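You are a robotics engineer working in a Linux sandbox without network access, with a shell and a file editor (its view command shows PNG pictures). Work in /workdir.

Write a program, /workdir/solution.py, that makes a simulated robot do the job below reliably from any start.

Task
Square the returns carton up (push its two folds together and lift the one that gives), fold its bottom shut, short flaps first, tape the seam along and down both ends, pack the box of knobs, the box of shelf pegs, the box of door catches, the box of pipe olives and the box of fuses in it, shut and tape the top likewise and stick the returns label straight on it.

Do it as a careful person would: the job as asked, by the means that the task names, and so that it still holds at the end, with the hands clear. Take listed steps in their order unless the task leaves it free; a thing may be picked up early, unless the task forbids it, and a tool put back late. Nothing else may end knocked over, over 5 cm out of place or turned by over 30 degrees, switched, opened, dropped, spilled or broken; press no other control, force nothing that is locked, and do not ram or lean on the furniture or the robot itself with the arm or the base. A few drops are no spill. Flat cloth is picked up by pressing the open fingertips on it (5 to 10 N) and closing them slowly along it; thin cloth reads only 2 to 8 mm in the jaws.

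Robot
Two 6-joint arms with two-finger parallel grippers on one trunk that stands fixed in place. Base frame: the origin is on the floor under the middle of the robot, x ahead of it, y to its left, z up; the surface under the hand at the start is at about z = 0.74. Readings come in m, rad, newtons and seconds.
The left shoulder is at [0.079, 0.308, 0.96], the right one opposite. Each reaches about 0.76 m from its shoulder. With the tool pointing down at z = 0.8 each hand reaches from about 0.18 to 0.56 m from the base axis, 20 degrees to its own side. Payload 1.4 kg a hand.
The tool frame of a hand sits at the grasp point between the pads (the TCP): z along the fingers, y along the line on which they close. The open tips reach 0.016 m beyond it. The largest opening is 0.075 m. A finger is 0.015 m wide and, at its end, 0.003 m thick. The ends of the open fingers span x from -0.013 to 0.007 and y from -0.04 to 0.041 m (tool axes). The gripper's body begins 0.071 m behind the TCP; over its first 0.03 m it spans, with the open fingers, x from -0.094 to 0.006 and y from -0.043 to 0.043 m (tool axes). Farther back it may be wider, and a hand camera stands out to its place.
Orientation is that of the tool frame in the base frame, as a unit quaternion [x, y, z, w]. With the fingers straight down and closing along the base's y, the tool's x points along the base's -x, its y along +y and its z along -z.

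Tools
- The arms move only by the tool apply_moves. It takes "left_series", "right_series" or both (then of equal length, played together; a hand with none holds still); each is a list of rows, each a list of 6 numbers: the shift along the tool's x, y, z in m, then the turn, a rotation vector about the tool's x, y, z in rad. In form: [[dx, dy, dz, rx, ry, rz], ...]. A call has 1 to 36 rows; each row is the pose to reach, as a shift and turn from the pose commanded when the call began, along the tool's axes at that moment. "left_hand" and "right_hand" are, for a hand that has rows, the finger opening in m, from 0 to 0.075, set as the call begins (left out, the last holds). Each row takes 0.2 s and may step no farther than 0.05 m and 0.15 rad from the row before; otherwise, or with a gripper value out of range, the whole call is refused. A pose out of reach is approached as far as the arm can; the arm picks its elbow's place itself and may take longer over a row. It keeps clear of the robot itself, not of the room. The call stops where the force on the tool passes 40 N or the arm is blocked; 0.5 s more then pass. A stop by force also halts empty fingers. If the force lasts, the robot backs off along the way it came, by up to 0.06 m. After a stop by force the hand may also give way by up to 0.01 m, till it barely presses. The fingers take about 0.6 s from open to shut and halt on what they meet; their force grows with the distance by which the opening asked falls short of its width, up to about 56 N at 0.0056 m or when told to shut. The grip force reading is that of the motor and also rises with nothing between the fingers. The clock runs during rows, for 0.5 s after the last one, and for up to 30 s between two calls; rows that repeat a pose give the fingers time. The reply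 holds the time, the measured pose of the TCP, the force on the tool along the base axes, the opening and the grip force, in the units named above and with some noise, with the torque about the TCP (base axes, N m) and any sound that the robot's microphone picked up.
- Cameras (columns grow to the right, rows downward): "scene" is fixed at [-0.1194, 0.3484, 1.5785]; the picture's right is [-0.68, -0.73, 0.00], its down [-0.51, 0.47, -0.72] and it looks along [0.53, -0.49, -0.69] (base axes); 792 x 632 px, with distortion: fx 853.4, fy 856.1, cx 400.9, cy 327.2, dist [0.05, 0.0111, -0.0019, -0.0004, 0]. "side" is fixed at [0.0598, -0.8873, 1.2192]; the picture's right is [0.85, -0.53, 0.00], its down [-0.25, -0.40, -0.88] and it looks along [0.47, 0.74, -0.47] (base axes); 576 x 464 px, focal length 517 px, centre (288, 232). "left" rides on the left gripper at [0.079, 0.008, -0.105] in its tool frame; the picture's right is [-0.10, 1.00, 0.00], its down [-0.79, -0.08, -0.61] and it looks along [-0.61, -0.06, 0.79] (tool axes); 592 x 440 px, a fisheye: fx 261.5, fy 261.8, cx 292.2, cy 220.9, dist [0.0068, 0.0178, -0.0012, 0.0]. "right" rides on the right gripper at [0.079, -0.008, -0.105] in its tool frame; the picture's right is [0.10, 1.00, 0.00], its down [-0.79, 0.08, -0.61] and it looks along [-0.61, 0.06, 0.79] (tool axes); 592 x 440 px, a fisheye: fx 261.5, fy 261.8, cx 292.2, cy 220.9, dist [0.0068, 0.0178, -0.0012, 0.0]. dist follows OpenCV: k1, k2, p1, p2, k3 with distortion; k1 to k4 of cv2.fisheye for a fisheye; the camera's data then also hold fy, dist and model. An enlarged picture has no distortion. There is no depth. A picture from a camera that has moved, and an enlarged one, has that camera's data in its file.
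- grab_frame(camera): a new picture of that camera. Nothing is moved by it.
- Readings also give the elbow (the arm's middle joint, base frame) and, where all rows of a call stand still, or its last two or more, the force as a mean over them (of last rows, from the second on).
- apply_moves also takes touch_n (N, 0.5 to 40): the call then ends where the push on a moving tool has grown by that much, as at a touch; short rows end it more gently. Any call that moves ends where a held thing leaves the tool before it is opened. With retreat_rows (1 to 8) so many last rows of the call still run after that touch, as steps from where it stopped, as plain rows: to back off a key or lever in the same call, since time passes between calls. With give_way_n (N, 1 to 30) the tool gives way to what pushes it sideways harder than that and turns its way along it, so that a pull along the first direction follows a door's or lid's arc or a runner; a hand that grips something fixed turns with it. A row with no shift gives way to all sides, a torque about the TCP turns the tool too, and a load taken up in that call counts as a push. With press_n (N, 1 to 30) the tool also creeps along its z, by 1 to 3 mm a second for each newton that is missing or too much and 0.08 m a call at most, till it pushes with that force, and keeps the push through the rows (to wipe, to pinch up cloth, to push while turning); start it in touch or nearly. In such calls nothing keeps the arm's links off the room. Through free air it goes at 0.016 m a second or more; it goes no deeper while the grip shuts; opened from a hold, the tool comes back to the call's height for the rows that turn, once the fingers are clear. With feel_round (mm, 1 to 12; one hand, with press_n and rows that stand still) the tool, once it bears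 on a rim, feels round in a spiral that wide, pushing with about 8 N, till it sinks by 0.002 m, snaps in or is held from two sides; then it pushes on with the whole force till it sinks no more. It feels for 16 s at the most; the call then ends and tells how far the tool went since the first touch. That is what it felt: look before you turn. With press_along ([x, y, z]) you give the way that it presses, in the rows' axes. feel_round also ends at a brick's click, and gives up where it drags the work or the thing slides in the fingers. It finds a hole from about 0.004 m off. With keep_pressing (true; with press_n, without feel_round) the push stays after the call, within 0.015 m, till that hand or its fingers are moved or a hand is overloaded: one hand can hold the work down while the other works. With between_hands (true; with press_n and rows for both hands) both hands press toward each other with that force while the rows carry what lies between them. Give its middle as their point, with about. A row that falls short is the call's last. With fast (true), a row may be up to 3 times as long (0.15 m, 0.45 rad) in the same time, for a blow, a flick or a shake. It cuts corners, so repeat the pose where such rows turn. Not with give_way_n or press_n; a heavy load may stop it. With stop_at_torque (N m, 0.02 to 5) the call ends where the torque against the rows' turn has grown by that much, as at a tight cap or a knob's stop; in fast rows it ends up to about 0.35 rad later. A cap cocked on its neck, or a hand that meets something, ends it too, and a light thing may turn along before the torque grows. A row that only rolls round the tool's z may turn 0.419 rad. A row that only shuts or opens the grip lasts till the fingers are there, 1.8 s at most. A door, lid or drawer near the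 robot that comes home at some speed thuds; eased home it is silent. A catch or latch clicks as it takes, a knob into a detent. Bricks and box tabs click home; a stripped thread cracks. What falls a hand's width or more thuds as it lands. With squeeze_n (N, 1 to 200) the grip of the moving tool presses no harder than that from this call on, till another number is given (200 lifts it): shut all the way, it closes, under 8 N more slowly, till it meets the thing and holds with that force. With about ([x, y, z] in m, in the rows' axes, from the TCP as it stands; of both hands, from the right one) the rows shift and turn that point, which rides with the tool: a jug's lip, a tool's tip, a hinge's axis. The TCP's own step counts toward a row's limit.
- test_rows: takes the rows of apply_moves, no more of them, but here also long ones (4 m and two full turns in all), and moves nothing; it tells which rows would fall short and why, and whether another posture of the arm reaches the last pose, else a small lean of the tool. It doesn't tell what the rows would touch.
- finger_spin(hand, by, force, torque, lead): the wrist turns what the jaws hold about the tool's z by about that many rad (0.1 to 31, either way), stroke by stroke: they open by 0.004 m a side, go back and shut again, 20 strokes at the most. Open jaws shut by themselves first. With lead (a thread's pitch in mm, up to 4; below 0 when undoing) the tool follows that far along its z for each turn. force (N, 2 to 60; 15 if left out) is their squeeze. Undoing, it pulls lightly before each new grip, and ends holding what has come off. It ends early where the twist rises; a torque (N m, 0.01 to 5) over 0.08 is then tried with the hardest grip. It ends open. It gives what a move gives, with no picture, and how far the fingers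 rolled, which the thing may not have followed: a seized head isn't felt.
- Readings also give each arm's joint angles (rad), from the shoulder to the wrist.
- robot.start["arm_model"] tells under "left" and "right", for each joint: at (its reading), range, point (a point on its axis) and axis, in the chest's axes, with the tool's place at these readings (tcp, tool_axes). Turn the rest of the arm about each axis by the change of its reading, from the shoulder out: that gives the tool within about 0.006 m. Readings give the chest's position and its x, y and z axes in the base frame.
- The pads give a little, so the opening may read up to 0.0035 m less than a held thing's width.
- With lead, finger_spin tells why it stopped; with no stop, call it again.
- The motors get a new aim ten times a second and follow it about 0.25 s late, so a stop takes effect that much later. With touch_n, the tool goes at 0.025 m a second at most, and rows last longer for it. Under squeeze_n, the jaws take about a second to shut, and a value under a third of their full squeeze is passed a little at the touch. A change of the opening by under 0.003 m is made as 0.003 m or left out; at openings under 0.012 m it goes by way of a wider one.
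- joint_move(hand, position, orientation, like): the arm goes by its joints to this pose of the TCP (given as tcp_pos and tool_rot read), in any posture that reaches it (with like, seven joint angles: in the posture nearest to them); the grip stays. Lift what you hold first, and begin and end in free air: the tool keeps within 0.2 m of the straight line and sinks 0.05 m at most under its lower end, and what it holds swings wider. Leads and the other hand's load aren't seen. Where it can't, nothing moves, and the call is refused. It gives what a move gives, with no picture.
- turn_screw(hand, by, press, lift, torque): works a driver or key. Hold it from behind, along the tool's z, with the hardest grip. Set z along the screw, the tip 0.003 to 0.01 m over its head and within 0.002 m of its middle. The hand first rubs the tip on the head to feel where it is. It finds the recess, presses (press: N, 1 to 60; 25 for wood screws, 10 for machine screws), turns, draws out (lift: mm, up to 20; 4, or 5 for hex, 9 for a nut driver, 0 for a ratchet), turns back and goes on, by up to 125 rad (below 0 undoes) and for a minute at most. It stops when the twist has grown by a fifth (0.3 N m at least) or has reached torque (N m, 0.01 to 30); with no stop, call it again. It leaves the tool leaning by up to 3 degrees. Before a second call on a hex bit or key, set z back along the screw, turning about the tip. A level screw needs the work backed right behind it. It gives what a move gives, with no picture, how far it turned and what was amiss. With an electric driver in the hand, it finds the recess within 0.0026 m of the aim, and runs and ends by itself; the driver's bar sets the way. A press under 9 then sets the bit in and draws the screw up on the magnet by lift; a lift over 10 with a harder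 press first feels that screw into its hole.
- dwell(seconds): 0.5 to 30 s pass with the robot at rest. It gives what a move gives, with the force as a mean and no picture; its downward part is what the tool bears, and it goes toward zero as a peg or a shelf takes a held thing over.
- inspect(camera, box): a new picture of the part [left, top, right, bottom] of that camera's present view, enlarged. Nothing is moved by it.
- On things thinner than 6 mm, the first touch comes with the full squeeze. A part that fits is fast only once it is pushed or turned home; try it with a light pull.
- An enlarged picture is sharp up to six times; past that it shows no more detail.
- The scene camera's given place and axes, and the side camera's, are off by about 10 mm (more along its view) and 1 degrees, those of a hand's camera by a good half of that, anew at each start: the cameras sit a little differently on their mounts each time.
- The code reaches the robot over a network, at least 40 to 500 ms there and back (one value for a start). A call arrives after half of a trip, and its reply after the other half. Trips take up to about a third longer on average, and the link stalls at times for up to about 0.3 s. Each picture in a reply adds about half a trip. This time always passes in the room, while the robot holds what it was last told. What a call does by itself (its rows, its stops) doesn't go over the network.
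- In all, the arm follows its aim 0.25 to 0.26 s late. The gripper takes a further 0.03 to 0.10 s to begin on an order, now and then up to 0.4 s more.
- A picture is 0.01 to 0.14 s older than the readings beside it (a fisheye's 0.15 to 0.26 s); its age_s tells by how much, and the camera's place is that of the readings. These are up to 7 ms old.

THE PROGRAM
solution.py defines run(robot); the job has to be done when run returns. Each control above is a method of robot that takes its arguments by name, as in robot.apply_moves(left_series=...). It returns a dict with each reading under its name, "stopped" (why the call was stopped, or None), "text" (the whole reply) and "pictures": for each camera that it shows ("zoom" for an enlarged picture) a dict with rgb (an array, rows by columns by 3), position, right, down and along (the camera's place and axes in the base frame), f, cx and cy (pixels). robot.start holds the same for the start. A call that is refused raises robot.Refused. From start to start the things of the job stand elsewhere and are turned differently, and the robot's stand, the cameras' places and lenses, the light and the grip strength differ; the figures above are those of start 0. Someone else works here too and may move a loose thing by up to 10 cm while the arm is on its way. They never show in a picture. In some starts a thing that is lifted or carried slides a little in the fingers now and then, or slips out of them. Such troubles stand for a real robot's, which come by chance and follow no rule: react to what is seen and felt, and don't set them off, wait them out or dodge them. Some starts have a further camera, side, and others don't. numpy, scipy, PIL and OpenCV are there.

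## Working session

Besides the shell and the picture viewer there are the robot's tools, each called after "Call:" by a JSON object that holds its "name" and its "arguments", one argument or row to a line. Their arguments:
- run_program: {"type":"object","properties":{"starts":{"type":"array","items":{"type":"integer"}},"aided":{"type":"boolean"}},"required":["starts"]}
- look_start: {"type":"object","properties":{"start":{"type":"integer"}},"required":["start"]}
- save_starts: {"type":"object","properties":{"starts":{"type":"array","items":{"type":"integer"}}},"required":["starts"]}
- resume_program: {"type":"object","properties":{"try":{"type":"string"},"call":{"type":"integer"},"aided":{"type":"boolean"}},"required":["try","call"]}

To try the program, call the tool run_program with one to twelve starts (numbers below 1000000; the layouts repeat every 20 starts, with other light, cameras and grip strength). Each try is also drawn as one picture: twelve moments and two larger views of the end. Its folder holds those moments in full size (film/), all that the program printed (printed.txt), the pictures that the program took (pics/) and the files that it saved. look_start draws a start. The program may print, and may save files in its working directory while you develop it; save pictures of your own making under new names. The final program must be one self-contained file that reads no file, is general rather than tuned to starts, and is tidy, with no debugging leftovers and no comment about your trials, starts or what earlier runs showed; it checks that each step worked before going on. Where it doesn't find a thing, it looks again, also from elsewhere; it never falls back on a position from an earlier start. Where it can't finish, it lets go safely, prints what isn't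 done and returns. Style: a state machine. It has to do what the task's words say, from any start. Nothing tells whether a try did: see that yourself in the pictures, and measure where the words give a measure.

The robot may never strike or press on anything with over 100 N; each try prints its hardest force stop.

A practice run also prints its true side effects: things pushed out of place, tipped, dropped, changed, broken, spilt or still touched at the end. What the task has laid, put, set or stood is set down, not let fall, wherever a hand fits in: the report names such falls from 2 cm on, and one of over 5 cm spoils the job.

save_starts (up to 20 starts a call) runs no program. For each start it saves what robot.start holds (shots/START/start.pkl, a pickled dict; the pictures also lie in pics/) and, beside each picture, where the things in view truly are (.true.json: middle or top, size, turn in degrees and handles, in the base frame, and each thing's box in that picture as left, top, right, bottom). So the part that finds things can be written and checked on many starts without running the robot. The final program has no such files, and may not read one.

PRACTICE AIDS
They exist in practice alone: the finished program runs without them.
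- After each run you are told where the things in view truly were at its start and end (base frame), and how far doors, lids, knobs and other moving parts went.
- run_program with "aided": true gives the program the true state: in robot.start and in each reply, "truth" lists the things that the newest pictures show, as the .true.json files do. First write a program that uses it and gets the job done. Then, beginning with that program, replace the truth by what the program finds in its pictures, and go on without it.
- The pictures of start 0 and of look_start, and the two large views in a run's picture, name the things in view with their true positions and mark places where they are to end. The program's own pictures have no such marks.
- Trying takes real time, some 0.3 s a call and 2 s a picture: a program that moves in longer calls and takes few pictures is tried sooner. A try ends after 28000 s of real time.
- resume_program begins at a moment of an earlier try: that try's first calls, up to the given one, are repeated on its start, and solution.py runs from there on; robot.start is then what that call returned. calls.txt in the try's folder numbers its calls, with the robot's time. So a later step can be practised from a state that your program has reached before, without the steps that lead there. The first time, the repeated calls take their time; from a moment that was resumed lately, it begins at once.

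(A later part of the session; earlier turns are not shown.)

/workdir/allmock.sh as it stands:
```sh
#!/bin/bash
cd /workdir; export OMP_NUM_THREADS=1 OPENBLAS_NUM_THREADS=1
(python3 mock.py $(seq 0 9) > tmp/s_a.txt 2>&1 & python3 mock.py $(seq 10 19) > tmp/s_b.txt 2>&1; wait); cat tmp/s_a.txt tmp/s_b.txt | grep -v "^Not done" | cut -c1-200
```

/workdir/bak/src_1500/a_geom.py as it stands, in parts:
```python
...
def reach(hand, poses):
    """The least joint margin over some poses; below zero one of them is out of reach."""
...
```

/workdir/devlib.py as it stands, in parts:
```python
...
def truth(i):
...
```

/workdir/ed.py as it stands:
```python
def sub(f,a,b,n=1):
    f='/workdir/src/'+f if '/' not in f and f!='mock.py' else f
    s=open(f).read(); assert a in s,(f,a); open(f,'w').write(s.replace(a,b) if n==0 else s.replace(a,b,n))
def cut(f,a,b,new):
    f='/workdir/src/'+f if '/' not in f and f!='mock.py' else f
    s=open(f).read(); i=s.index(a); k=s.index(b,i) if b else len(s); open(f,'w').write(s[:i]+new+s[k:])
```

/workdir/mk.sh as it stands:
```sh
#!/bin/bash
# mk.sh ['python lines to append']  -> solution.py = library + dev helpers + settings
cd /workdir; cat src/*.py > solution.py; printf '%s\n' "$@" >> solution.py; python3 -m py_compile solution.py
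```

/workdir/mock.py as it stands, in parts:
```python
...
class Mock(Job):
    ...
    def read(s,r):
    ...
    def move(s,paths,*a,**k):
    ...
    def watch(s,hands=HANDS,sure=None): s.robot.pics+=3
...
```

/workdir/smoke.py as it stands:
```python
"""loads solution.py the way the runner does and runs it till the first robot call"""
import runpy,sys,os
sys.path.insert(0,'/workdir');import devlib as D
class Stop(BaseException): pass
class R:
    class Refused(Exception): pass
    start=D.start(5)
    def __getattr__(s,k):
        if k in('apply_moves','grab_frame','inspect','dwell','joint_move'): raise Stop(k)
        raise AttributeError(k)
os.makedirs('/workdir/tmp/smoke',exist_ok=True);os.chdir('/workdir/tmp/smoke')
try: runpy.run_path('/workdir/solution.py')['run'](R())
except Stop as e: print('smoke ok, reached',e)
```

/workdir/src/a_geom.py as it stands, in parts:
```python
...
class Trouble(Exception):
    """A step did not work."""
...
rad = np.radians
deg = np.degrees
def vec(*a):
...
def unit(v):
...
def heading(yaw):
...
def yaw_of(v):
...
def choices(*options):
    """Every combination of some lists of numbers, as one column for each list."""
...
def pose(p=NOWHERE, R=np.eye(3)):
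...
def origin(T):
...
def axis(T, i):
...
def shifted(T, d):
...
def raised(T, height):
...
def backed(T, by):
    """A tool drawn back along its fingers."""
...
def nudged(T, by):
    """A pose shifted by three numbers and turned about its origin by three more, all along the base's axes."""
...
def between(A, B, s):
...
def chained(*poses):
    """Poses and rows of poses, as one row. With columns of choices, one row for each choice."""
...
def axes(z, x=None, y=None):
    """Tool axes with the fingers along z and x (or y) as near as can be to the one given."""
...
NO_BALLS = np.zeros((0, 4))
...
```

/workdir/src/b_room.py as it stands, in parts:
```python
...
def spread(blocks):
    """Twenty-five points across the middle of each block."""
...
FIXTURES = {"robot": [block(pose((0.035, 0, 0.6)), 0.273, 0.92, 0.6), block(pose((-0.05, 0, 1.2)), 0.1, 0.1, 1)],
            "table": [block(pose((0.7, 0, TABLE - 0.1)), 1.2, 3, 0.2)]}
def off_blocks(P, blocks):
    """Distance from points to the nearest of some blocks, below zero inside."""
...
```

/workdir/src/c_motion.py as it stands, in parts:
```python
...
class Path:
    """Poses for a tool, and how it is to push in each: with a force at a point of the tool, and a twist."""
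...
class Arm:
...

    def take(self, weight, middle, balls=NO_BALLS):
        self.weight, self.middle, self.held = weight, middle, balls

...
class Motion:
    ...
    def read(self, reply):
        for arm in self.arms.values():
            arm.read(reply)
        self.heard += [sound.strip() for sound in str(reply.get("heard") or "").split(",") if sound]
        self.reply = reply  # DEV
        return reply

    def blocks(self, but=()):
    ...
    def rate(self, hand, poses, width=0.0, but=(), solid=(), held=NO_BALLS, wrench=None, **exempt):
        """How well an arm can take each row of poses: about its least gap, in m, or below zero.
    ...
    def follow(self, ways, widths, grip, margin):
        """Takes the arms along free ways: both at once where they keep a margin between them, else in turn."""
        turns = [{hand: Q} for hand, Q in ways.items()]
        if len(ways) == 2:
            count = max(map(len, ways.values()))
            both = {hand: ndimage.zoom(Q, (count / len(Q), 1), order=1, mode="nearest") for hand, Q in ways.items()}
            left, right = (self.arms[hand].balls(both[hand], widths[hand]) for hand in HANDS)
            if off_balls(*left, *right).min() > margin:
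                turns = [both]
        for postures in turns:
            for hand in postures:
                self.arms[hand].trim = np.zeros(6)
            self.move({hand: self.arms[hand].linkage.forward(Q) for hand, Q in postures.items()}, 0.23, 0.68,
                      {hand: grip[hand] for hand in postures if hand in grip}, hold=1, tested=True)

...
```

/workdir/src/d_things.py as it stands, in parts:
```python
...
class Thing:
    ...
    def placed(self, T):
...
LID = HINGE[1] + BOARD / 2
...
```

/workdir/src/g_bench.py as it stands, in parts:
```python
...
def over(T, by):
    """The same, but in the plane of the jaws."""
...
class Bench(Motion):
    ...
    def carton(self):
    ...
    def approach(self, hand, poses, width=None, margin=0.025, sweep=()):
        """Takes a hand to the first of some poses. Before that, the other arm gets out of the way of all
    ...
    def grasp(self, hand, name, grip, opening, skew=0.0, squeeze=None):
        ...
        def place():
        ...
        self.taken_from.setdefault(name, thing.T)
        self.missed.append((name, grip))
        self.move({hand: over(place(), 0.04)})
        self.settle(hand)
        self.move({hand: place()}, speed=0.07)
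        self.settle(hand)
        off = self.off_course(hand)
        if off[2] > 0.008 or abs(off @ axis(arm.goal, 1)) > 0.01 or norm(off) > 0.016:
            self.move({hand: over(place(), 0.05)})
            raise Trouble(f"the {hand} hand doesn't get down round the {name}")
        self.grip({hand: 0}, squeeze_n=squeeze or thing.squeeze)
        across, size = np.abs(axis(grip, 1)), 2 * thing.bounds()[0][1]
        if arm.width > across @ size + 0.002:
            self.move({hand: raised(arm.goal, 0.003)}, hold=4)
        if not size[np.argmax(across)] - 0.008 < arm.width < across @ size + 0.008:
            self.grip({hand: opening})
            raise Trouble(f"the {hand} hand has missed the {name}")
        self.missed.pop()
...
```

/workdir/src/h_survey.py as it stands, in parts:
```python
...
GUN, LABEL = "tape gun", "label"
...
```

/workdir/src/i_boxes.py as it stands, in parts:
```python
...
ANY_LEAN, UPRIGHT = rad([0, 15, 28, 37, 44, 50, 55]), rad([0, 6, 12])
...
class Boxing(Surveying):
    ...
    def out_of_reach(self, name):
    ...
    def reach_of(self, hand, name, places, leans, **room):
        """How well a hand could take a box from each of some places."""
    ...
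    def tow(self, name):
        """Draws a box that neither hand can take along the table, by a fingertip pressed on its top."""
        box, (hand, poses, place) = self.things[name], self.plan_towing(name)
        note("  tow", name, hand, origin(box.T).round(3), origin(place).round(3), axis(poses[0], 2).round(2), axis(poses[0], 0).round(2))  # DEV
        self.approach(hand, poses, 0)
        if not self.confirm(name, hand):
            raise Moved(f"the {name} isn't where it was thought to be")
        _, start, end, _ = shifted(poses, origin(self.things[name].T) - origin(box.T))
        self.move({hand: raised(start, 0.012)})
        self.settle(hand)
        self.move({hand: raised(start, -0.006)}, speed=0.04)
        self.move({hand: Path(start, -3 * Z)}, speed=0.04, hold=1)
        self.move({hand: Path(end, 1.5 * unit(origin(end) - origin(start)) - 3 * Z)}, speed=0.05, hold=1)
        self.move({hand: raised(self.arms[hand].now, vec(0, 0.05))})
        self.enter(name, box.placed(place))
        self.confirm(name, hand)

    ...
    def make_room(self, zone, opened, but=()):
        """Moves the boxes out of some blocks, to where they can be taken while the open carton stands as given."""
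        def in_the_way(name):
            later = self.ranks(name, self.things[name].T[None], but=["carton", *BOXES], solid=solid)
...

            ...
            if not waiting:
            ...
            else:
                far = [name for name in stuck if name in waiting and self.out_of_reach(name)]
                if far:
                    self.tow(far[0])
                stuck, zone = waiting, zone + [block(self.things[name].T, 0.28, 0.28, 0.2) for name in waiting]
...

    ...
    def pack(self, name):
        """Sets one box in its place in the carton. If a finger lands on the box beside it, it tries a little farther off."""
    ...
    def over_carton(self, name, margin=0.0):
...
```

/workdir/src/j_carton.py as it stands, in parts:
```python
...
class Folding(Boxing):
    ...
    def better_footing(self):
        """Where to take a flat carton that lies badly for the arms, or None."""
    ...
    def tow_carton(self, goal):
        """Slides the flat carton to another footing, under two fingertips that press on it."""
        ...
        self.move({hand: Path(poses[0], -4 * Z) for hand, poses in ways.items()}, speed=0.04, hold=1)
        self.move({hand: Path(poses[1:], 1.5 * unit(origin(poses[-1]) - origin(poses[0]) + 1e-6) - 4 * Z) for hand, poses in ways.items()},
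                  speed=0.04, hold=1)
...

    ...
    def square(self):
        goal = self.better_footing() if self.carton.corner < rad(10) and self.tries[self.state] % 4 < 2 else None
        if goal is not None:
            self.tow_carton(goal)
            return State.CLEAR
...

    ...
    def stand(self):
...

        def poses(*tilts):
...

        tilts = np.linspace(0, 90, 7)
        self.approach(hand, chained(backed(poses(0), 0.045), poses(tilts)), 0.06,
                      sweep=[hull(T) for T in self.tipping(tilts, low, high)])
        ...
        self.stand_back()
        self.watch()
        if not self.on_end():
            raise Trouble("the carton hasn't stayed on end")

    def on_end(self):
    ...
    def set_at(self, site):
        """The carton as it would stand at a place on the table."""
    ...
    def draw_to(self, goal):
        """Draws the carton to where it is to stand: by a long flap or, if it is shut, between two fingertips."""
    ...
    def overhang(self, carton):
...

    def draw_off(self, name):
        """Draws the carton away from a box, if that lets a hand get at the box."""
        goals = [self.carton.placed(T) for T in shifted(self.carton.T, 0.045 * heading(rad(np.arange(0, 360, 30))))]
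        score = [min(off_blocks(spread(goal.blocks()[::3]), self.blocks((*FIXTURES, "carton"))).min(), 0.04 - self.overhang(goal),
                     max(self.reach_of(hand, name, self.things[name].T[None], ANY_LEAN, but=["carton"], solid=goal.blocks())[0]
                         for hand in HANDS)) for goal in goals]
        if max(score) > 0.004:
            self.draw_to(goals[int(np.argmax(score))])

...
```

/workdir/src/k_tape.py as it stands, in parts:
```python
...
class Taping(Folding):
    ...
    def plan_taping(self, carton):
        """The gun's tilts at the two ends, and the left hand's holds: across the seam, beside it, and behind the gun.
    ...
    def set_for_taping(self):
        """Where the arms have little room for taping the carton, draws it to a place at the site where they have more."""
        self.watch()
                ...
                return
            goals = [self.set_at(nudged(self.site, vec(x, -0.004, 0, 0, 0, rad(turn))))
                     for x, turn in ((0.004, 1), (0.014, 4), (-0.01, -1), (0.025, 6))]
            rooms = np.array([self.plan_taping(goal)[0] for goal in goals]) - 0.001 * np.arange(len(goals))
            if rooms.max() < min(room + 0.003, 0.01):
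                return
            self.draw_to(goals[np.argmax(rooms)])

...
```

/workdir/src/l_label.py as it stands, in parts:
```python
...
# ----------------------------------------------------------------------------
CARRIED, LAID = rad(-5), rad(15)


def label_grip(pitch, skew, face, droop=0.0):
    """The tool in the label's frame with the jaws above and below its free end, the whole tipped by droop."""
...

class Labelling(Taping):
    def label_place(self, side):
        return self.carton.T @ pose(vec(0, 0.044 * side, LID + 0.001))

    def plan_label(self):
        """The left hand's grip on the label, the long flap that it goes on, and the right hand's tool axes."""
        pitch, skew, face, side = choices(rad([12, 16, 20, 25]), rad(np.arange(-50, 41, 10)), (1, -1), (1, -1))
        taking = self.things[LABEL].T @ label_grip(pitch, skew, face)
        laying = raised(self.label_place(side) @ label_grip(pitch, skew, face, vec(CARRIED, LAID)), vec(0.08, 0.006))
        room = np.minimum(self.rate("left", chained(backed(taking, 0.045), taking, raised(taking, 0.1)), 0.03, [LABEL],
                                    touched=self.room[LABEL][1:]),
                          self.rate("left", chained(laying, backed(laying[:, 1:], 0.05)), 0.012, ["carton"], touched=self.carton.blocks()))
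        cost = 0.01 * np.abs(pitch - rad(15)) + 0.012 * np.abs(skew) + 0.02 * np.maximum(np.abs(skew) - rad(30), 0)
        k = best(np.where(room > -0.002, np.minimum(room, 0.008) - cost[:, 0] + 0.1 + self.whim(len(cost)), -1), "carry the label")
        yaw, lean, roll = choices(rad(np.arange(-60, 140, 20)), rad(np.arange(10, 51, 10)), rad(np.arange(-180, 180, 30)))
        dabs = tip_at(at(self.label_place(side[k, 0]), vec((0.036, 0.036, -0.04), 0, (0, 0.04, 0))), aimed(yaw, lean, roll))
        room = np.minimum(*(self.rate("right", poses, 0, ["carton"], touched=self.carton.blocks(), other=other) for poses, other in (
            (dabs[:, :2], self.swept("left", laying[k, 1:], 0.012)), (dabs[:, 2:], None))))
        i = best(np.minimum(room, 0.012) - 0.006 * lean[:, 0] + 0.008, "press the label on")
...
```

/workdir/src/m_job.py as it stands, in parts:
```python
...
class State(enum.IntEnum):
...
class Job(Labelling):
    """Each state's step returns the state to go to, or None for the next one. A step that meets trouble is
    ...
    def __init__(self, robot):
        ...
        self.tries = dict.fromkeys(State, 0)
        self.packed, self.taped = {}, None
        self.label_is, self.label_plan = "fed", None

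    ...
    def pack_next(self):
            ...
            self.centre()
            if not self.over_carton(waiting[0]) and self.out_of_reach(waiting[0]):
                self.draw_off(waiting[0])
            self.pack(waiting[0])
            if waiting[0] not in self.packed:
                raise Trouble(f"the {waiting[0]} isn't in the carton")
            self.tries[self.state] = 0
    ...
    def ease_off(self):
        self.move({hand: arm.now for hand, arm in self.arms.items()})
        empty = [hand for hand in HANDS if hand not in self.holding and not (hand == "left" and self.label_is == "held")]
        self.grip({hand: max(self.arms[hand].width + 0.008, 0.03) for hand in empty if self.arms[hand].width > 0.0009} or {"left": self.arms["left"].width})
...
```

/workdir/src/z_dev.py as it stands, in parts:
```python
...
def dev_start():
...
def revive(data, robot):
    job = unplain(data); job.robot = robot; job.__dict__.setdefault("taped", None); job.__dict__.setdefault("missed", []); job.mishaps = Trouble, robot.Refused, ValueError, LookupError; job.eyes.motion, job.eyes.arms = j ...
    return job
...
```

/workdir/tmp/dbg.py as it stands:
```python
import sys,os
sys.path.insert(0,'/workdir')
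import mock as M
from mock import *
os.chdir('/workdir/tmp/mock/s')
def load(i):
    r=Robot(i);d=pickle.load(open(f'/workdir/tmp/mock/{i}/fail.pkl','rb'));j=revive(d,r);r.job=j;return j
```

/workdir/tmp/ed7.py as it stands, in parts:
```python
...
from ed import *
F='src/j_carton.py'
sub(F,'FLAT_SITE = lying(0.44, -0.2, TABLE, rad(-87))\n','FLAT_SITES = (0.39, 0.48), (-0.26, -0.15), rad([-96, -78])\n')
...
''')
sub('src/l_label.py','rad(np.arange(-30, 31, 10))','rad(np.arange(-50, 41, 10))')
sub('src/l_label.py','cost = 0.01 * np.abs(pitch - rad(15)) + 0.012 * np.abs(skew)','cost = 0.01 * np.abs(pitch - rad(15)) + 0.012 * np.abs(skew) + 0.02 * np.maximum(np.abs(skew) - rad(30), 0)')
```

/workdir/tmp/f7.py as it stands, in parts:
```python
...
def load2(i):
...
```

```bash
cd /workdir; python3 - <<'EOF'
import devlib as D
print([(i,D.truth(i)['returns carton']['centre'][0],D.truth(i)['returns carton']['centre'][1],D.truth(i)['returns carton']['yaw']) for i in range(20)])
EOF
grep -n "room\[\"carton\"\]" src/*.py | cut -c1-160; grep -v "^    \[" tmp/mock/104/trace.txt | grep -B6 -m1 "TROUBLE" | cut -c1-220; sed -n 175,260p src/i_boxes.py
```

```text
[(0, 0.429, -0.235, -83.0), (1, 0.477, -0.344, -82.0), (2, 0.492, -0.187, -71.0), (3, 0.408, -0.199, -70.0), (4, 0.368, -0.279, -73.0), (5, 0.425, -0.195, -90.0), (6, 0.461, -0.215, -65.0), (7, 0.409, -0.207, -64.0), (8, 0.531, -0.146, -89.0), (9, 0.443, -0.173, -94.0), (10, 0.425, -0.195, -90.0), (11, 0.412, -0.087, -71.0), (12, 0.483, -0.29, -94.0), (13, 0.362, -0.171, -79.0), (14, 0.525, -0.245, -90.0), (15, 0.379, -0.229, -85.0), (16, 0.515, -0.216, -103.0), (17, 0.447, -0.21, -112.0), (18, 0.525, -0.195, -90.0), (19, 0.519, -0.197, -108.0)]
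src/f_eyes.py:113:        self.motion.room["carton"] = carton.blocks()
src/f_eyes.py:139:        self.motion.room["carton"] = self.carton.blocks()
src/i_boxes.py:100:        nudged = [(T, half - 0.014 * (half > 0.02)) for T, half in self.room["carton"]]
src/i_boxes.py:203:        places = self.spots(name, 0.025, [name], [(T, half + 0.02) for T, half in self.room["carton"]])
  span 0.422 0.3905
  lag 0.0103
=== STAND t=180 calls 66 pics 48 cpu 3
  plan stand the carton up: 0.0054 (6 of 12)
  stand right 38 80 [-0.05   0.     0.074] [-0.34  0.   -0.94]
  no way right [ 0.31 -0.34  1.  ] [ 0.22 -0.37  0.94] other [ 0.26 -0.03  1.  ] [('robot', -0.001), ('table', -0.001), ('carton', -0.001), ('card', -0.001), ('tape gun', -0.001), ('label', -0.001), ('door catches', -0.0
!!! TROUBLE STAND an arm finds no free way

    def lowering(self, name, grip, aside=False):
        """Rows of tool poses from over the flaps down to a box's place, and how awkward each row is.
        Aside, the fingers keep farther off the box that went in before."""
        size, slot = self.things[name].size, self.slot(name)
        across, lean = origin(slot)[1] - 0.005 * aside, STOWAGE[name][2] - rad(4) * aside
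        half, pitch, outward = choices((0, math.pi), rad(np.linspace(-12, 12, 7)), rad([0, 8, 15]))
        sink = vec(0, 0.27, 0.55, 0.8, 1)
        lift = (size[1] * abs(math.sin(lean)) + size[0] * np.abs(np.sin(pitch))) / 2
        top = HINGE[1] + FLAP + size[2] / 2 + 0.022
        p = vec(0, np.interp(sink, (0, 0.55, 1), (0.3, 0.6, 1)) * across, top + sink * (origin(slot)[2] + lift - top))
        leans = lean * np.interp(sink, (0, 0.55, 1), (0, 0.45, 1)) + outward * np.interp(sink, (0, 0.55), (1, 0))
        return self.carton.T @ pose(p, rot(X, leans) @ rot(Y, pitch) @ rot(Z, half)) @ grip, (np.abs(pitch) + 0.2 * outward)[:, 0]

    def plan_packing(self, name, ways):
        """The best of some ways to take a box such that the right hand can set it in the carton, or None."""
        plans = []
        for way in ways[:16]:
            poses, awkward = self.lowering(name, way[1])
            room = self.rate("right", poses, self.things[name].size[1], gripped=self.carton.blocks(), but=["carton"])
            score = np.where(room > -0.008, way[0] + np.minimum(room, 0.005) - 0.03 * awkward + 0.1, -1)
            plans.append((score.max(), way, int(np.argmax(score)), room[np.argmax(score)]))
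        plan = max(plans, key=lambda plan: plan[0], default=(-1,))
        note("  packing", name, round(plan[0], 4), plan[2:])  # DEV
        return plan[1:3] if plan[0] > 0 else None

    def relay(self, name):
        """Brings a box to where the right hand can take it upright, or at least take it at all."""
        places = self.spots(name, 0.025, [name], [(T, half + 0.02) for T, half in self.room["carton"]])
        ranks = self.ranks(name, places)
        near = norm(origin(places) - SHOULDER["right"])
        within_reach = bool(self.ways_to_pick("right", name, ANY_LEAN))
        plan = self.plan_shuttle(name, places, (ranks > 1 + within_reach) * (0.03 * ranks - 0.05 * np.abs(near - 0.46)))
        if plan[0] > 0:
            self.shuttle(name, plan)
        else:
            self.make_room([block(self.things[name].T, 0.28, 0.28, 0.2)], self.carton, [name])
            if self.out_of_reach(name):
                self.tow(name)

    def sink(self, T):
        """Lowers the right hand to a pose, and tells how far it stays above it."""
        self.move({"right": raised(T, -0.003)}, speed=0.04, hold=1)
        return origin(self.arms["right"].now)[2] - origin(T)[2]

    def pack(self, name):
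        """Sets one box in its place in the carton. If a finger lands on the box beside it, it tries a little farther off."""
        for relays in range(4):
            plan = self.plan_packing(name, self.ways_to_pick("right", name, UPRIGHT, plain=True))
            lies = inv(self.carton.T) @ self.things[name].T
            if self.over_carton(name) and (plan is None or gap(lies, self.slot(name))[0] < 0.015):
                del self.room[name]
                self.packed[name] = lies
                return
            if plan is not None:
                break
            if relays == 3:
                raise Trouble(f"the right hand can't pack the {name}")
            self.relay(name)
        (_, grip, opening, skew), k = plan
        self.pick("right", name, grip, opening, skew)
        grip = self.holding["right"][1]
        self.approach("right", self.lowering(name, grip)[0][k], margin=0.018)
        self.confirm_carton()
        self.check_hold("right")
        poses, width = self.lowering(name, grip)[0][k], self.things[name].size[1]
        self.move({"right": chained(poses[:-1], between(poses[-2], poses[-1], 0.35))})
        self.settle("right")
        short = self.sink(poses[-1])
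        if short > 0.009:
            poses = self.lowering(name, grip, aside=True)[0][k]
            self.move({"right": raised(poses[-1], short + 0.008)}, speed=0.04, hold=1)
            short = self.sink(poses[-1])
        note(f"  {name} short by {short:.4f}")  # DEV
        if short > 0.016:
            self.move({"right": poses[::-1]})
            raise Trouble(f"the {name} has met something in the carton")
        if short > 0.003:
            self.move({"right": Path(poses[[-1] * 3], times(vec(-4, -4, -1), Z))}, speed=0.04)
        self.release("right", self.carton.T @ self.slot(name), width + 0.007)
        del self.room[name]
        self.packed[name] = self.slot(name)
        self.move({"right": chained(backed(poses[-1], 0.025), poses[-3::-1])})
        self.check_packed(name)

    def look_inside(self, box):
```

```bash
cd /workdir; cat > tmp/ed8.py <<'EOF'
from ed import *
# 1. trim
sub('src/c_motion.py','''    def take(self, weight, middle, balls=NO_BALLS):''','''    def relax(self):
        """Drops what was added to the commands to make up for friction."""
        self.trim = np.zeros(6)

    def take(self, weight, middle, balls=NO_BALLS):''')
sub('src/c_motion.py','''                self.arms[hand].trim = np.zeros(6)
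''','''                self.arms[hand].relax()
''')
sub('src/g_bench.py','''            self.move({hand: over(place(), 0.05)})
            raise Trouble(f"the {hand} hand doesn't get down''','''            arm.relax()
            self.move({hand: over(place(), 0.05)})
            raise Trouble(f"the {hand} hand doesn't get down''')
sub('src/m_job.py','''        self.move({hand: arm.now for hand, arm in self.arms.items()})
''','''        for arm in self.arms.values():
            arm.relax()
        self.move({hand: arm.now for hand, arm in self.arms.items()})
''')
# 2. tow forces
sub('src/i_boxes.py','''        self.move({hand: Path(start, -3 * Z)}, speed=0.04, hold=1)
        self.move({hand: Path(end, 1.5 * unit(origin(end) - origin(start)) - 3 * Z)}, speed=0.05, hold=1)''',
'''        self.move({hand: Path(raised(start, -0.002), -4 * Z)}, speed=0.04, hold=1)
        self.move({hand: Path(raised(end, -0.002), 2 * unit(origin(end) - origin(start)) - 4 * Z)}, speed=0.05, hold=1)''')
sub('src/j_carton.py','Path(poses[1:], 1.5 * unit(origin(poses[-1])','Path(poses[1:], 3 * unit(origin(poses[-1])')
# 3. count the tows
sub('src/j_carton.py','''        goal = self.better_footing() if self.carton.corner < rad(10) and self.tries[self.state] % 4 < 2 else None
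        if goal is not None:
            self.tow_carton(goal)''','''        goal = self.better_footing() if self.carton.corner < rad(10) and self.tows_left else None
        if goal is not None:
            self.tows_left -= 1
            self.tow_carton(goal)''')
sub('src/m_job.py','''        self.packed, self.taped = {}, None
''','''        self.packed, self.taped, self.tows_left = {}, None, 3
''')
# 4. other site for taping
sub('src/k_tape.py','''        """Where the arms have little room for taping the carton, draws it to a place at the site where they have more."""''',
'''        """Where the arms have little room for taping the carton, draws it to a place where they have more:
        at its site or, failing that, at the other one."""''')
sub('src/k_tape.py','''            goals = [self.set_at(nudged(self.site, vec(x, -0.004, 0, 0, 0, rad(turn))))
                     for x, turn in ((0.004, 1), (0.014, 4), (-0.01, -1), (0.025, 6))]
            rooms = np.array([self.plan_taping(goal)[0] for goal in goals]) - 0.001 * np.arange(len(goals))
            if rooms.max() < min(room + 0.003, 0.01):
                return
            self.draw_to(goals[np.argmax(rooms)])''','''            plans = []
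            for site in sorted((self.bottom_site, self.top_site), key=lambda site: site is not self.site):
                for k, (x, turn) in enumerate(((0.004, 1), (0.014, 4), (-0.01, -1), (0.025, 6))):
                    goal = self.set_at(nudged(site, vec(x, -0.004, 0, 0, 0, rad(turn))))
                    plans.append((self.plan_taping(goal)[0] - 0.001 * k, goal))
                most, goal = max(plans, key=lambda plan: plan[0])
                if max(most, room) > -0.003:
                    break
            if most < min(room + 0.003, 0.01):
                return
            self.draw_to(goal)''')
# 5. draw_off for the label too
sub('src/j_carton.py','''    def draw_off(self, name):
        """Draws the carton away from a box, if that lets a hand get at the box."""
        goals = [self.carton.placed(T) for T in shifted(self.carton.T, 0.045 * heading(rad(np.arange(0, 360, 30))))]
        score = [min(off_blocks(spread(goal.blocks()[::3]), self.blocks((*FIXTURES, "carton"))).min(), 0.04 - self.overhang(goal),
                     max(self.reach_of(hand, name, self.things[name].T[None], ANY_LEAN, but=["carton"], solid=goal.blocks())[0]
                         for hand in HANDS)) for goal in goals]
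        if max(score) > 0.004:
            self.draw_to(goals[int(np.argmax(score))])''','''    def draw_off(self, reach):
        """Draws the carton aside, if that lets a hand get at a thing. Given a carton, reach tells how well."""
        for far in (0.045, 0.08):
            goals = [self.carton.placed(T) for T in shifted(self.carton.T, far * heading(rad(np.arange(0, 360, 30))))]
            score = [min(off_blocks(spread(goal.blocks()[::3]), self.blocks((*FIXTURES, "carton"))).min(),
                         0.04 - self.overhang(goal), reach(goal)) for goal in goals]
            if max(score) > 0.004:
                return self.draw_to(goals[int(np.argmax(score))])''')
sub('src/m_job.py','''            if not self.over_carton(waiting[0]) and self.out_of_reach(waiting[0]):
                self.draw_off(waiting[0])
            self.pack(waiting[0])
            if waiting[0] not in self.packed:
                raise Trouble(f"the {waiting[0]} isn't in the carton")''','''            name = waiting[0]
            if not self.over_carton(name) and self.out_of_reach(name):
                self.draw_off(lambda carton: max(self.reach_of(hand, name, self.things[name].T[None], ANY_LEAN, but=["carton"],
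                                                               solid=carton.blocks())[0] for hand in HANDS))
            self.pack(name)
            if name not in self.packed:
                raise Trouble(f"the {name} isn't in the carton")''')
sub('src/l_label.py','''class Labelling(Taping):
    def label_place(self, side):
        return self.carton.T @ pose(vec(0, 0.044 * side, LID + 0.001))

    def plan_label(self):
        """The left hand's grip on the label, the long flap that it goes on, and the right hand's tool axes."""
        pitch, skew, face, side = choices(rad([12, 16, 20, 25]), rad(np.arange(-50, 41, 10)), (1, -1), (1, -1))
        taking = self.things[LABEL].T @ label_grip(pitch, skew, face)
        laying = raised(self.label_place(side) @ label_grip(pitch, skew, face, vec(CARRIED, LAID)), vec(0.08, 0.006))
        room = np.minimum(self.rate("left", chained(backed(taking, 0.045), taking, raised(taking, 0.1)), 0.03, [LABEL],
                                    touched=self.room[LABEL][1:]),
                          self.rate("left", chained(laying, backed(laying[:, 1:], 0.05)), 0.012, ["carton"], touched=self.carton.blocks()))
''','''class Labelling(Taping):
    def label_place(self, side, carton=None):
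        return (carton or self.carton).T @ pose(vec(0, 0.044 * side, LID + 0.001))

    def rate_labelling(self, carton):
        """For each style, how well the left hand can peel the label and lay it on a carton, and its poses for laying."""
        *style, side = LABEL_STYLES
        taking = self.things[LABEL].T @ label_grip(*style)
        laying = raised(self.label_place(side, carton) @ label_grip(*style, vec(CARRIED, LAID)), vec(0.08, 0.006))
        peel = self.rate("left", chained(backed(taking, 0.045), taking, raised(taking, 0.1)), 0.03, [LABEL, "carton"], carton.blocks(),
                         touched=self.room[LABEL][1:])
        lay = self.rate("left", chained(laying, backed(laying[:, 1:], 0.05)), 0.012, ["carton"], touched=carton.blocks())
        return np.minimum(peel, lay), laying

    def plan_label(self):
        """The left hand's grip on the label, the long flap that it goes on, and the right hand's tool axes."""
        (pitch, skew, face, side), (room, laying) = LABEL_STYLES, self.rate_labelling(self.carton)
''')
sub('src/l_label.py','''CARRIED, LAID = rad(-5), rad(15)
''','''CARRIED, LAID = rad(-5), rad(15)
LABEL_STYLES = choices(rad([12, 16, 20, 25]), rad(np.arange(-50, 41, 10)), (1, -1), (1, -1))  # pitch, skew, face, flap
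''')
sub('src/l_label.py','''        self.watch()
        self.label_plan = self.plan_label()''','''        self.watch()
        if self.rate_labelling(self.carton)[0].max() <= -0.002:
            self.draw_off(lambda carton: self.rate_labelling(carton)[0].max())
        self.label_plan = self.plan_label()''')
# 6. tow whatever stays stuck
sub('src/i_boxes.py','''                far = [name for name in stuck if name in waiting and self.out_of_reach(name)]
                if far:
                    self.tow(far[0])''','''                still = [name for name in stuck if name in waiting]
                if still:
                    self.tow(max(still, key=self.out_of_reach))''')
sub('src/i_boxes.py','"""Draws a box that neither hand can take along the table,','"""Draws a box that neither hand can carry off along the table,')
# 7. stand
sub('src/j_carton.py','''        self.approach(hand, chained(backed(poses(0), 0.045), poses(tilts)), 0.06,''','''        self.approach(hand, chained(backed(poses(0), (0.045, 0.031)[self.tries[self.state] % 2]), poses(tilts)), 0.06,''')
sub('src/z_dev.py','job.__dict__.setdefault("taped", None);','job.__dict__.setdefault("taped", None); job.__dict__.setdefault("tows_left", 3);')
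EOF
python3 -c "import sys;sys.path.insert(0,'.');exec(open('tmp/ed8.py').read())"; export OMP_NUM_THREADS=1 OPENBLAS_NUM_THREADS=1; (SEED=1 RETRY=1 python3 mock.py 141 161 172 61 > tmp/m_a.txt 2>&1 & SEED=1 RETRY=1 python3 mock.py 201 211 104 101 > tmp/m_b.txt 2>&1; wait); cat tmp/m_a.txt tmp/m_b.txt | cut -c1-170 | grep -v '^Not done' | uniq
```

```text
141 While trying to make room for the carton: there is no way to move the knobs aside.
clear > make_room
The carton is packed, taped and labelled.
161 The carton is packed, taped and labelled.
172 While trying to peel the label off: the arms can't carry the label.
peel_label > plan_label > best
While trying to peel the label off: the arms can't carry the label.
peel_label > plan_label > best
While trying to peel the label off: the arms can't carry the label.
peel_label > plan_label > best
While trying to peel the label off: the arms can't carry the label.
peel_label > plan_label > best
gave up
61 The carton is packed, taped and labelled.
201 The carton is packed, taped and labelled.
211 While trying to tape the top: the arms can't tape the carton where it stands.
seal > tape > best
While trying to tape the top: the arms can't tape the carton where it stands.
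seal > tape > best
While trying to tape the top: the arms can't tape the carton where it stands.
seal > tape > best
While trying to tape the top: the arms can't tape the carton where it stands.
seal > tape > best
gave up
104 While trying to stand it on end: an arm finds no free way.
stand > approach > travel
The carton is packed, taped and labelled.
101 The carton is packed, taped and labelled.
```

```bash
cd /workdir; cat > tmp/f8.py <<'EOF'
import sys;sys.path.insert(0,'/workdir/tmp')
from f7 import *
j=load2(172);L=j.things[LABEL];print(origin(L.T).round(3),deg(yaw_of(axis(L.T,0))),origin(j.carton.T).round(3),deg(yaw_of(axis(j.carton.T,0))))
*style,side=LABEL_STYLES
taking=L.T@label_grip(*style)
for solid in (j.carton.blocks(),[]):
    peel=j.rate("left", chained(backed(taking, 0.045), taking, raised(taking, 0.1)), 0.03, [LABEL, "carton"], solid,touched=j.room[LABEL][1:])
    print(peel.reshape(4,10,2,2)[:,:,:,0].max(2).round(3))
c=j.carton
laying = raised(j.label_place(side, c) @ label_grip(*style, vec(CARRIED, LAID)), vec(0.08, 0.006))
lay = j.rate("left", chained(laying, backed(laying[:, 1:], 0.05)), 0.012, ["carton"], touched=c.blocks())
print(lay.reshape(4,10,4).max(2).round(3))
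for far in (0.045,0.08):
  for T in shifted(c.T, far*heading(rad(np.arange(0,360,30)))):
    g=c.placed(T);print(far,origin(T).round(2),round(off_blocks(spread(g.blocks()[::3]), j.blocks((*FIXTURES, "carton"))).min(),3),round(0.04-j.overhang(g),3),j.rate_labelling(g)[0].max().round(3))
EOF
./py tmp/f8.py; grep -v "^    \[" tmp/mock/211/trace.txt | grep -B14 -m1 "TROUBLE" | cut -c1-180
```

```text
[ 0.628 -0.031  0.815] 30.957847093600797 [ 0.46  -0.155  0.792] -52.0
[[-0.023 -0.023 -0.034 -0.034 -0.034 -1.711 -2.816 -5.187 -7.082 -8.82 ]
 [-0.015 -0.015 -0.024 -0.027 -0.036 -1.754 -2.501 -4.812 -6.747 -8.505]
 [-0.008 -0.021 -0.021 -0.029 -1.152 -1.776 -2.282 -4.48  -6.415 -8.177]
 [-0.003 -0.012 -0.017 -0.02  -1.395 -1.787 -2.123 -4.13  -6.014 -7.754]]
[[ 0.03   0.042  0.041  0.027  0.011 -1.711 -2.816 -5.187 -7.082 -8.82 ]
 [ 0.041  0.053  0.043  0.03   0.002 -1.754 -2.501 -4.812 -6.747 -8.505]
 [ 0.049  0.054  0.046  0.033 -1.152 -1.776 -2.282 -4.48  -6.415 -8.177]
 [ 0.051  0.056  0.049  0.025 -1.395 -1.787 -2.123 -4.13  -6.014 -7.754]]
[[0.005 0.005 0.006 0.006 0.005 0.004 0.005 0.006 0.006 0.005]
 [0.007 0.007 0.01  0.01  0.009 0.008 0.009 0.01  0.01  0.01 ]
 [0.005 0.01  0.012 0.013 0.013 0.011 0.013 0.013 0.014 0.013]
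 [0.004 0.013 0.012 0.018 0.017 0.016 0.017 0.018 0.018 0.013]]
0.045 [ 0.5  -0.15  0.79] 0.034 0.084 -0.017
0.045 [ 0.5  -0.13  0.79] 0.03 0.078 -0.016
0.045 [ 0.48 -0.12  0.79] 0.029 0.061 -0.018
0.045 [ 0.46 -0.11  0.79] 0.041 0.039 -0.016
0.045 [ 0.44 -0.12  0.79] 0.061 0.016 -0.008
0.045 [ 0.42 -0.13  0.79] 0.082 -0.0 0.004
0.045 [ 0.42 -0.15  0.79] 0.098 -0.006 0.004
0.045 [ 0.42 -0.18  0.79] 0.107 -0.0 0.004
0.045 [ 0.44 -0.19  0.79] 0.106 0.016 0.004
0.045 [ 0.46 -0.2   0.79] 0.09 0.039 0.004
0.045 [ 0.48 -0.19  0.79] 0.069 0.061 0.004
0.045 [ 0.5  -0.18  0.79] 0.048 0.078 -0.0
0.08 [ 0.54 -0.15  0.79] 0.023 0.119 -0.016
0.08 [ 0.53 -0.11  0.79] 0.007 0.108 -0.02
0.08 [ 0.5  -0.09  0.79] 0.017 0.079 -0.02
0.08 [ 0.46 -0.07  0.79] 0.028 0.039 -0.015
0.08 [ 0.42 -0.09  0.79] 0.053 -0.001 -0.011
0.08 [ 0.39 -0.11  0.79] 0.092 -0.031 0.004
0.08 [ 0.38 -0.15  0.79] 0.127 -0.041 0.006
0.08 [ 0.39 -0.19  0.79] 0.14 -0.031 0.011
0.08 [ 0.42 -0.22  0.79] 0.136 -0.001 0.011
0.08 [ 0.46 -0.23  0.79] 0.112 0.039 0.004
0.08 [ 0.5  -0.22  0.79] 0.076 0.079 0.004
0.08 [ 0.53 -0.19  0.79] 0.04 0.108 -0.006
    tips [90. 90.] [0.067 0.066]
    tips [92. 92.] [0.066 0.066]
=== TOP_TAPE t=747 calls 340 pics 206 cpu 17
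  taping [105] [35] 0.011 | 0.029 [-0.07 -0.  ] [ 0.42 -0.   -0.91] | -0.010 [-0.06   0.064] [ 0.55 -0.24 -0.8 ] | -0.011 [-0.07   0.012] [ 0.54 -0.52 -0.66]
  taping [105] [35] 0.012 | 0.026 [-0.07  0.  ] [ 0.42  0.   -0.91] | -0.010 [-0.04   0.064] [ 0.69 -0.49 -0.53] | -0.011 [-0.05   0.012] [ 0.66 -0.66 -0.34]
  taping [100] [35] 0.016 | 0.023 [-0.07 -0.  ] [ 0.42 -0.   -0.91] | -0.011 [-0.04   0.064] [ 0.75 -0.4  -0.53] | -0.011 [-0.03   0.012] [ 0.67 -0.35 -0.66]
  taping [105] [35] 0.007 | 0.017 [-0.05 -0.  ] [ 0.42  0.   -0.91] | -0.010 [-0.04   0.064] [ 0.8  -0.52 -0.31] | -0.011 [-0.05  0.03] [ 0.79 -0.51 -0.34]
  taping [95] [30] 0.005 | 0.018 [-0.07 -0.  ] [ 0.5  -0.   -0.87] | -0.004 [-0.1    0.064] [ 0.78 -0.45 -0.42] | -0.010 [-0.03   0.012] [ 0.68 -0.57 -0.45]
  taping [105] [35] -0.013 | 0.024 [-0.07 -0.  ] [ 0.34 -0.   -0.94] | 0.016 [-0.04   0.064] [ 0.38 -0.68 -0.63] | 0.016 [-0.03   0.012] [ 0.4  -0.73 -0.56]
  taping [105] [35] -0.013 | 0.024 [-0.07  0.  ] [ 0.34 -0.   -0.94] | 0.020 [-0.04   0.064] [ 0.41 -0.56 -0.72] | 0.019 [-0.03   0.012] [ 0.36 -0.75 -0.56]
  taping [105] [35] -0.013 | 0.024 [-0.07  0.  ] [ 0.34 -0.   -0.94] | 0.018 [-0.04   0.064] [ 0.39 -0.45 -0.8 ] | 0.018 [-0.03   0.012] [ 0.43 -0.71 -0.56]
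  taping [95] [35] -0.013 | 0.020 [-0.07 -0.  ] [ 0.5  -0.12 -0.86] | 0.017 [-0.04   0.064] [ 0.4  -0.29 -0.87] | 0.020 [-0.03   0.012] [ 0.34 -0.76 -0.56]
  taping [105] [35] 0.011 | 0.029 [-0.07 -0.  ] [ 0.42 -0.   -0.91] | -0.010 [-0.06   0.064] [ 0.55 -0.24 -0.8 ] | -0.011 [-0.07   0.012] [ 0.54 -0.52 -0.66]
  plan tape the carton where it stands: -0.0048 (0 of 1)
!!! TROUBLE TOP_TAPE the arms can't tape the carton where it stands
```

```bash
cd /workdir; cat > tmp/ed9.py <<'EOF'
from ed import *
sub('src/j_carton.py','            if max(score) > 0.004:\n                return self.draw_to','            if max(score) > 0.003:\n                return self.draw_to')
sub('src/k_tape.py','''            plans = []
            for site in sorted((self.bottom_site, self.top_site), key=lambda site: site is not self.site):''','''            plans, other = [], self.bottom_site if self.site is self.top_site else self.top_site
            for site in between(self.site, other, vec(0, 0.5, 1)):''')
sub('src/k_tape.py','at its site or, failing that, at the other one.','at its site or, failing that, toward the other one.')
EOF
python3 -c "import sys;sys.path.insert(0,'.');exec(open('tmp/ed9.py').read())"; export OMP_NUM_THREADS=1 OPENBLAS_NUM_THREADS=1; (SEED=1 RETRY=1 python3 mock.py 161 172  > tmp/m_a.txt 2>&1 & SEED=1 RETRY=1 python3 mock.py 201 211  > tmp/m_b.txt 2>&1; wait); cat tmp/m_a.txt tmp/m_b.txt | cut -c1-170 | grep -v '^Not done' | uniq; SEED=2 RETRY=1 ./allmock.sh
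```

```text
161 The carton is packed, taped and labelled.
172 The carton is packed, taped and labelled.
201 The carton is packed, taped and labelled.
211 While trying to tape the top: the arms can't tape the carton where it stands.
seal > tape > best
While trying to tape the top: the arms can't tape the carton where it stands.
seal > tape > best
While trying to tape the top: the arms can't tape the carton where it stands.
seal > tape > best
While trying to tape the top: the arms can't tape the carton where it stands.
seal > tape > best
gave up
0 The carton is packed, taped and labelled.
1 The carton is packed, taped and labelled.
2 The carton is packed, taped and labelled.
3 The carton is packed, taped and labelled.
4 The carton is packed, taped and labelled.
5 The carton is packed, taped and labelled.
6 The carton is packed, taped and labelled.
7 The carton is packed, taped and labelled.
8 The carton is packed, taped and labelled.
9 The carton is packed, taped and labelled.
   mem 488
10 The carton is packed, taped and labelled.
11 The carton is packed, taped and labelled.
12 The carton is packed, taped and labelled.
13 The carton is packed, taped and labelled.
14 The carton is packed, taped and labelled.
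15 The carton is packed, taped and labelled.
16 The carton is packed, taped and labelled.
17 The carton is packed, taped and labelled.
18 The carton is packed, taped and labelled.
19 The carton is packed, taped and labelled.
   mem 504
```

```bash
cd /workdir; cat > tmp/e_force.py <<'EOF'
_V = int(os.environ.get("V", dev_start() // 20 % 4))
if _V in (0, 1):
    LABEL_STYLES = choices(rad([12, 16, 20, 25]), rad([(-50, -40)[_V]]), (1, -1), (1, -1))
if _V in (1, 3):
    _peel = Job.peel_label
    def _peel2(self):
        if not self.tries[self.state]:
            self.watch()
            self.draw_to(self.carton.placed(shifted(self.carton.T, vec(-0.005, -0.04, 0))))
        return _peel(self)
    Job.peel_label = _peel2
if _V == 2:
    _sq = Job.plan_squaring
    def _sq2(self):
        score, shift, off, (a, b, c, d) = _sq(self)
        return score, shift, off, [a, 0.7, 0.7, d]
    Job.plan_squaring = _sq2
if _V == 3:
    _sft = Job.set_for_taping
    def _sft2(self):
        if self.state is State.BOTTOM_TAPE and not self.tries[self.state]:
            self.watch()
            return self.draw_to(self.set_at(nudged(self.top_site, vec(0.004, -0.004, 0, 0, 0, rad(1)))))
        _sft(self)
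    Job.set_for_taping = _sft2
EOF
grep -q EXTRA mock.py || sed -i "s|^LEFT=\[|if 'EXTRA' in os.environ: exec(open(os.environ['EXTRA']).read())\nLEFT=[|" mock.py
export OMP_NUM_THREADS=1 OPENBLAS_NUM_THREADS=1 SEED=1 RETRY=1 EXTRA=/workdir/tmp/e_force.py
( V=0 python3 mock.py 2 17 3 ; V=2 python3 mock.py 1 14 16 ) > tmp/m_a.txt 2>&1 & ( V=1 python3 mock.py 12 19 6 ; V=3 python3 mock.py 5 8 18 ) > tmp/m_b.txt 2>&1; wait; cat tmp/m_a.txt tmp/m_b.txt | cut -c1-170 | grep -v '^Not done' | uniq; for i in 2 17 3 12 19 6; do grep -h "^  label \[" tmp/mock/$i/trace.txt; done; grep -c '!!! REACH\|!!! limit' tmp/mock/{1,14,16}/trace.txt
```

```text
2 The carton is packed, taped and labelled.
17 The carton is packed, taped and labelled.
3 The carton is packed, taped and labelled.
1 The carton is packed, taped and labelled.
14 The carton is packed, taped and labelled.
16 The carton is packed, taped and labelled.
12 The carton is packed, taped and labelled.
19 The carton is packed, taped and labelled.
   mem 410
6 The carton is packed, taped and labelled.
5 The carton is packed, taped and labelled.
8 While trying to tape the bottom: the arms can't tape the carton where it stands.
seal > tape > best
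The carton is packed, taped and labelled.
18 The carton is packed, taped and labelled.
  label [16.] [-50.] [-1] [1] [-40.] [10.] [30.]
  label [25.] [-50.] [-1] [-1] [-60.] [10.] [-60.]
  label [12.] [-50.] [-1] [1] [-40.] [10.] [30.]
  label [16.] [-40.] [1] [-1] [-60.] [10.] [-120.]
  label [20.] [-40.] [-1] [1] [-60.] [10.] [-90.]
  label [16.] [-40.] [1] [-1] [-60.] [10.] [-120.]
tmp/mock/1/trace.txt:0
tmp/mock/14/trace.txt:0
tmp/mock/16/trace.txt:0
```

```bash
cd /workdir; ./mk.sh "$(cat tmp/e_force.py)"; ./py smoke.py | tail -1; rm -rf bak/src_092; cp -r src bak/src_092; export OMP_NUM_THREADS=1 OPENBLAS_NUM_THREADS=1; (SEED=3 RETRY=1 nohup nice -n 19 python3 mock.py $(seq 260 359) > tmp/mix3a.txt 2>&1 &)
```

```text
smoke ok, reached grab_frame
```

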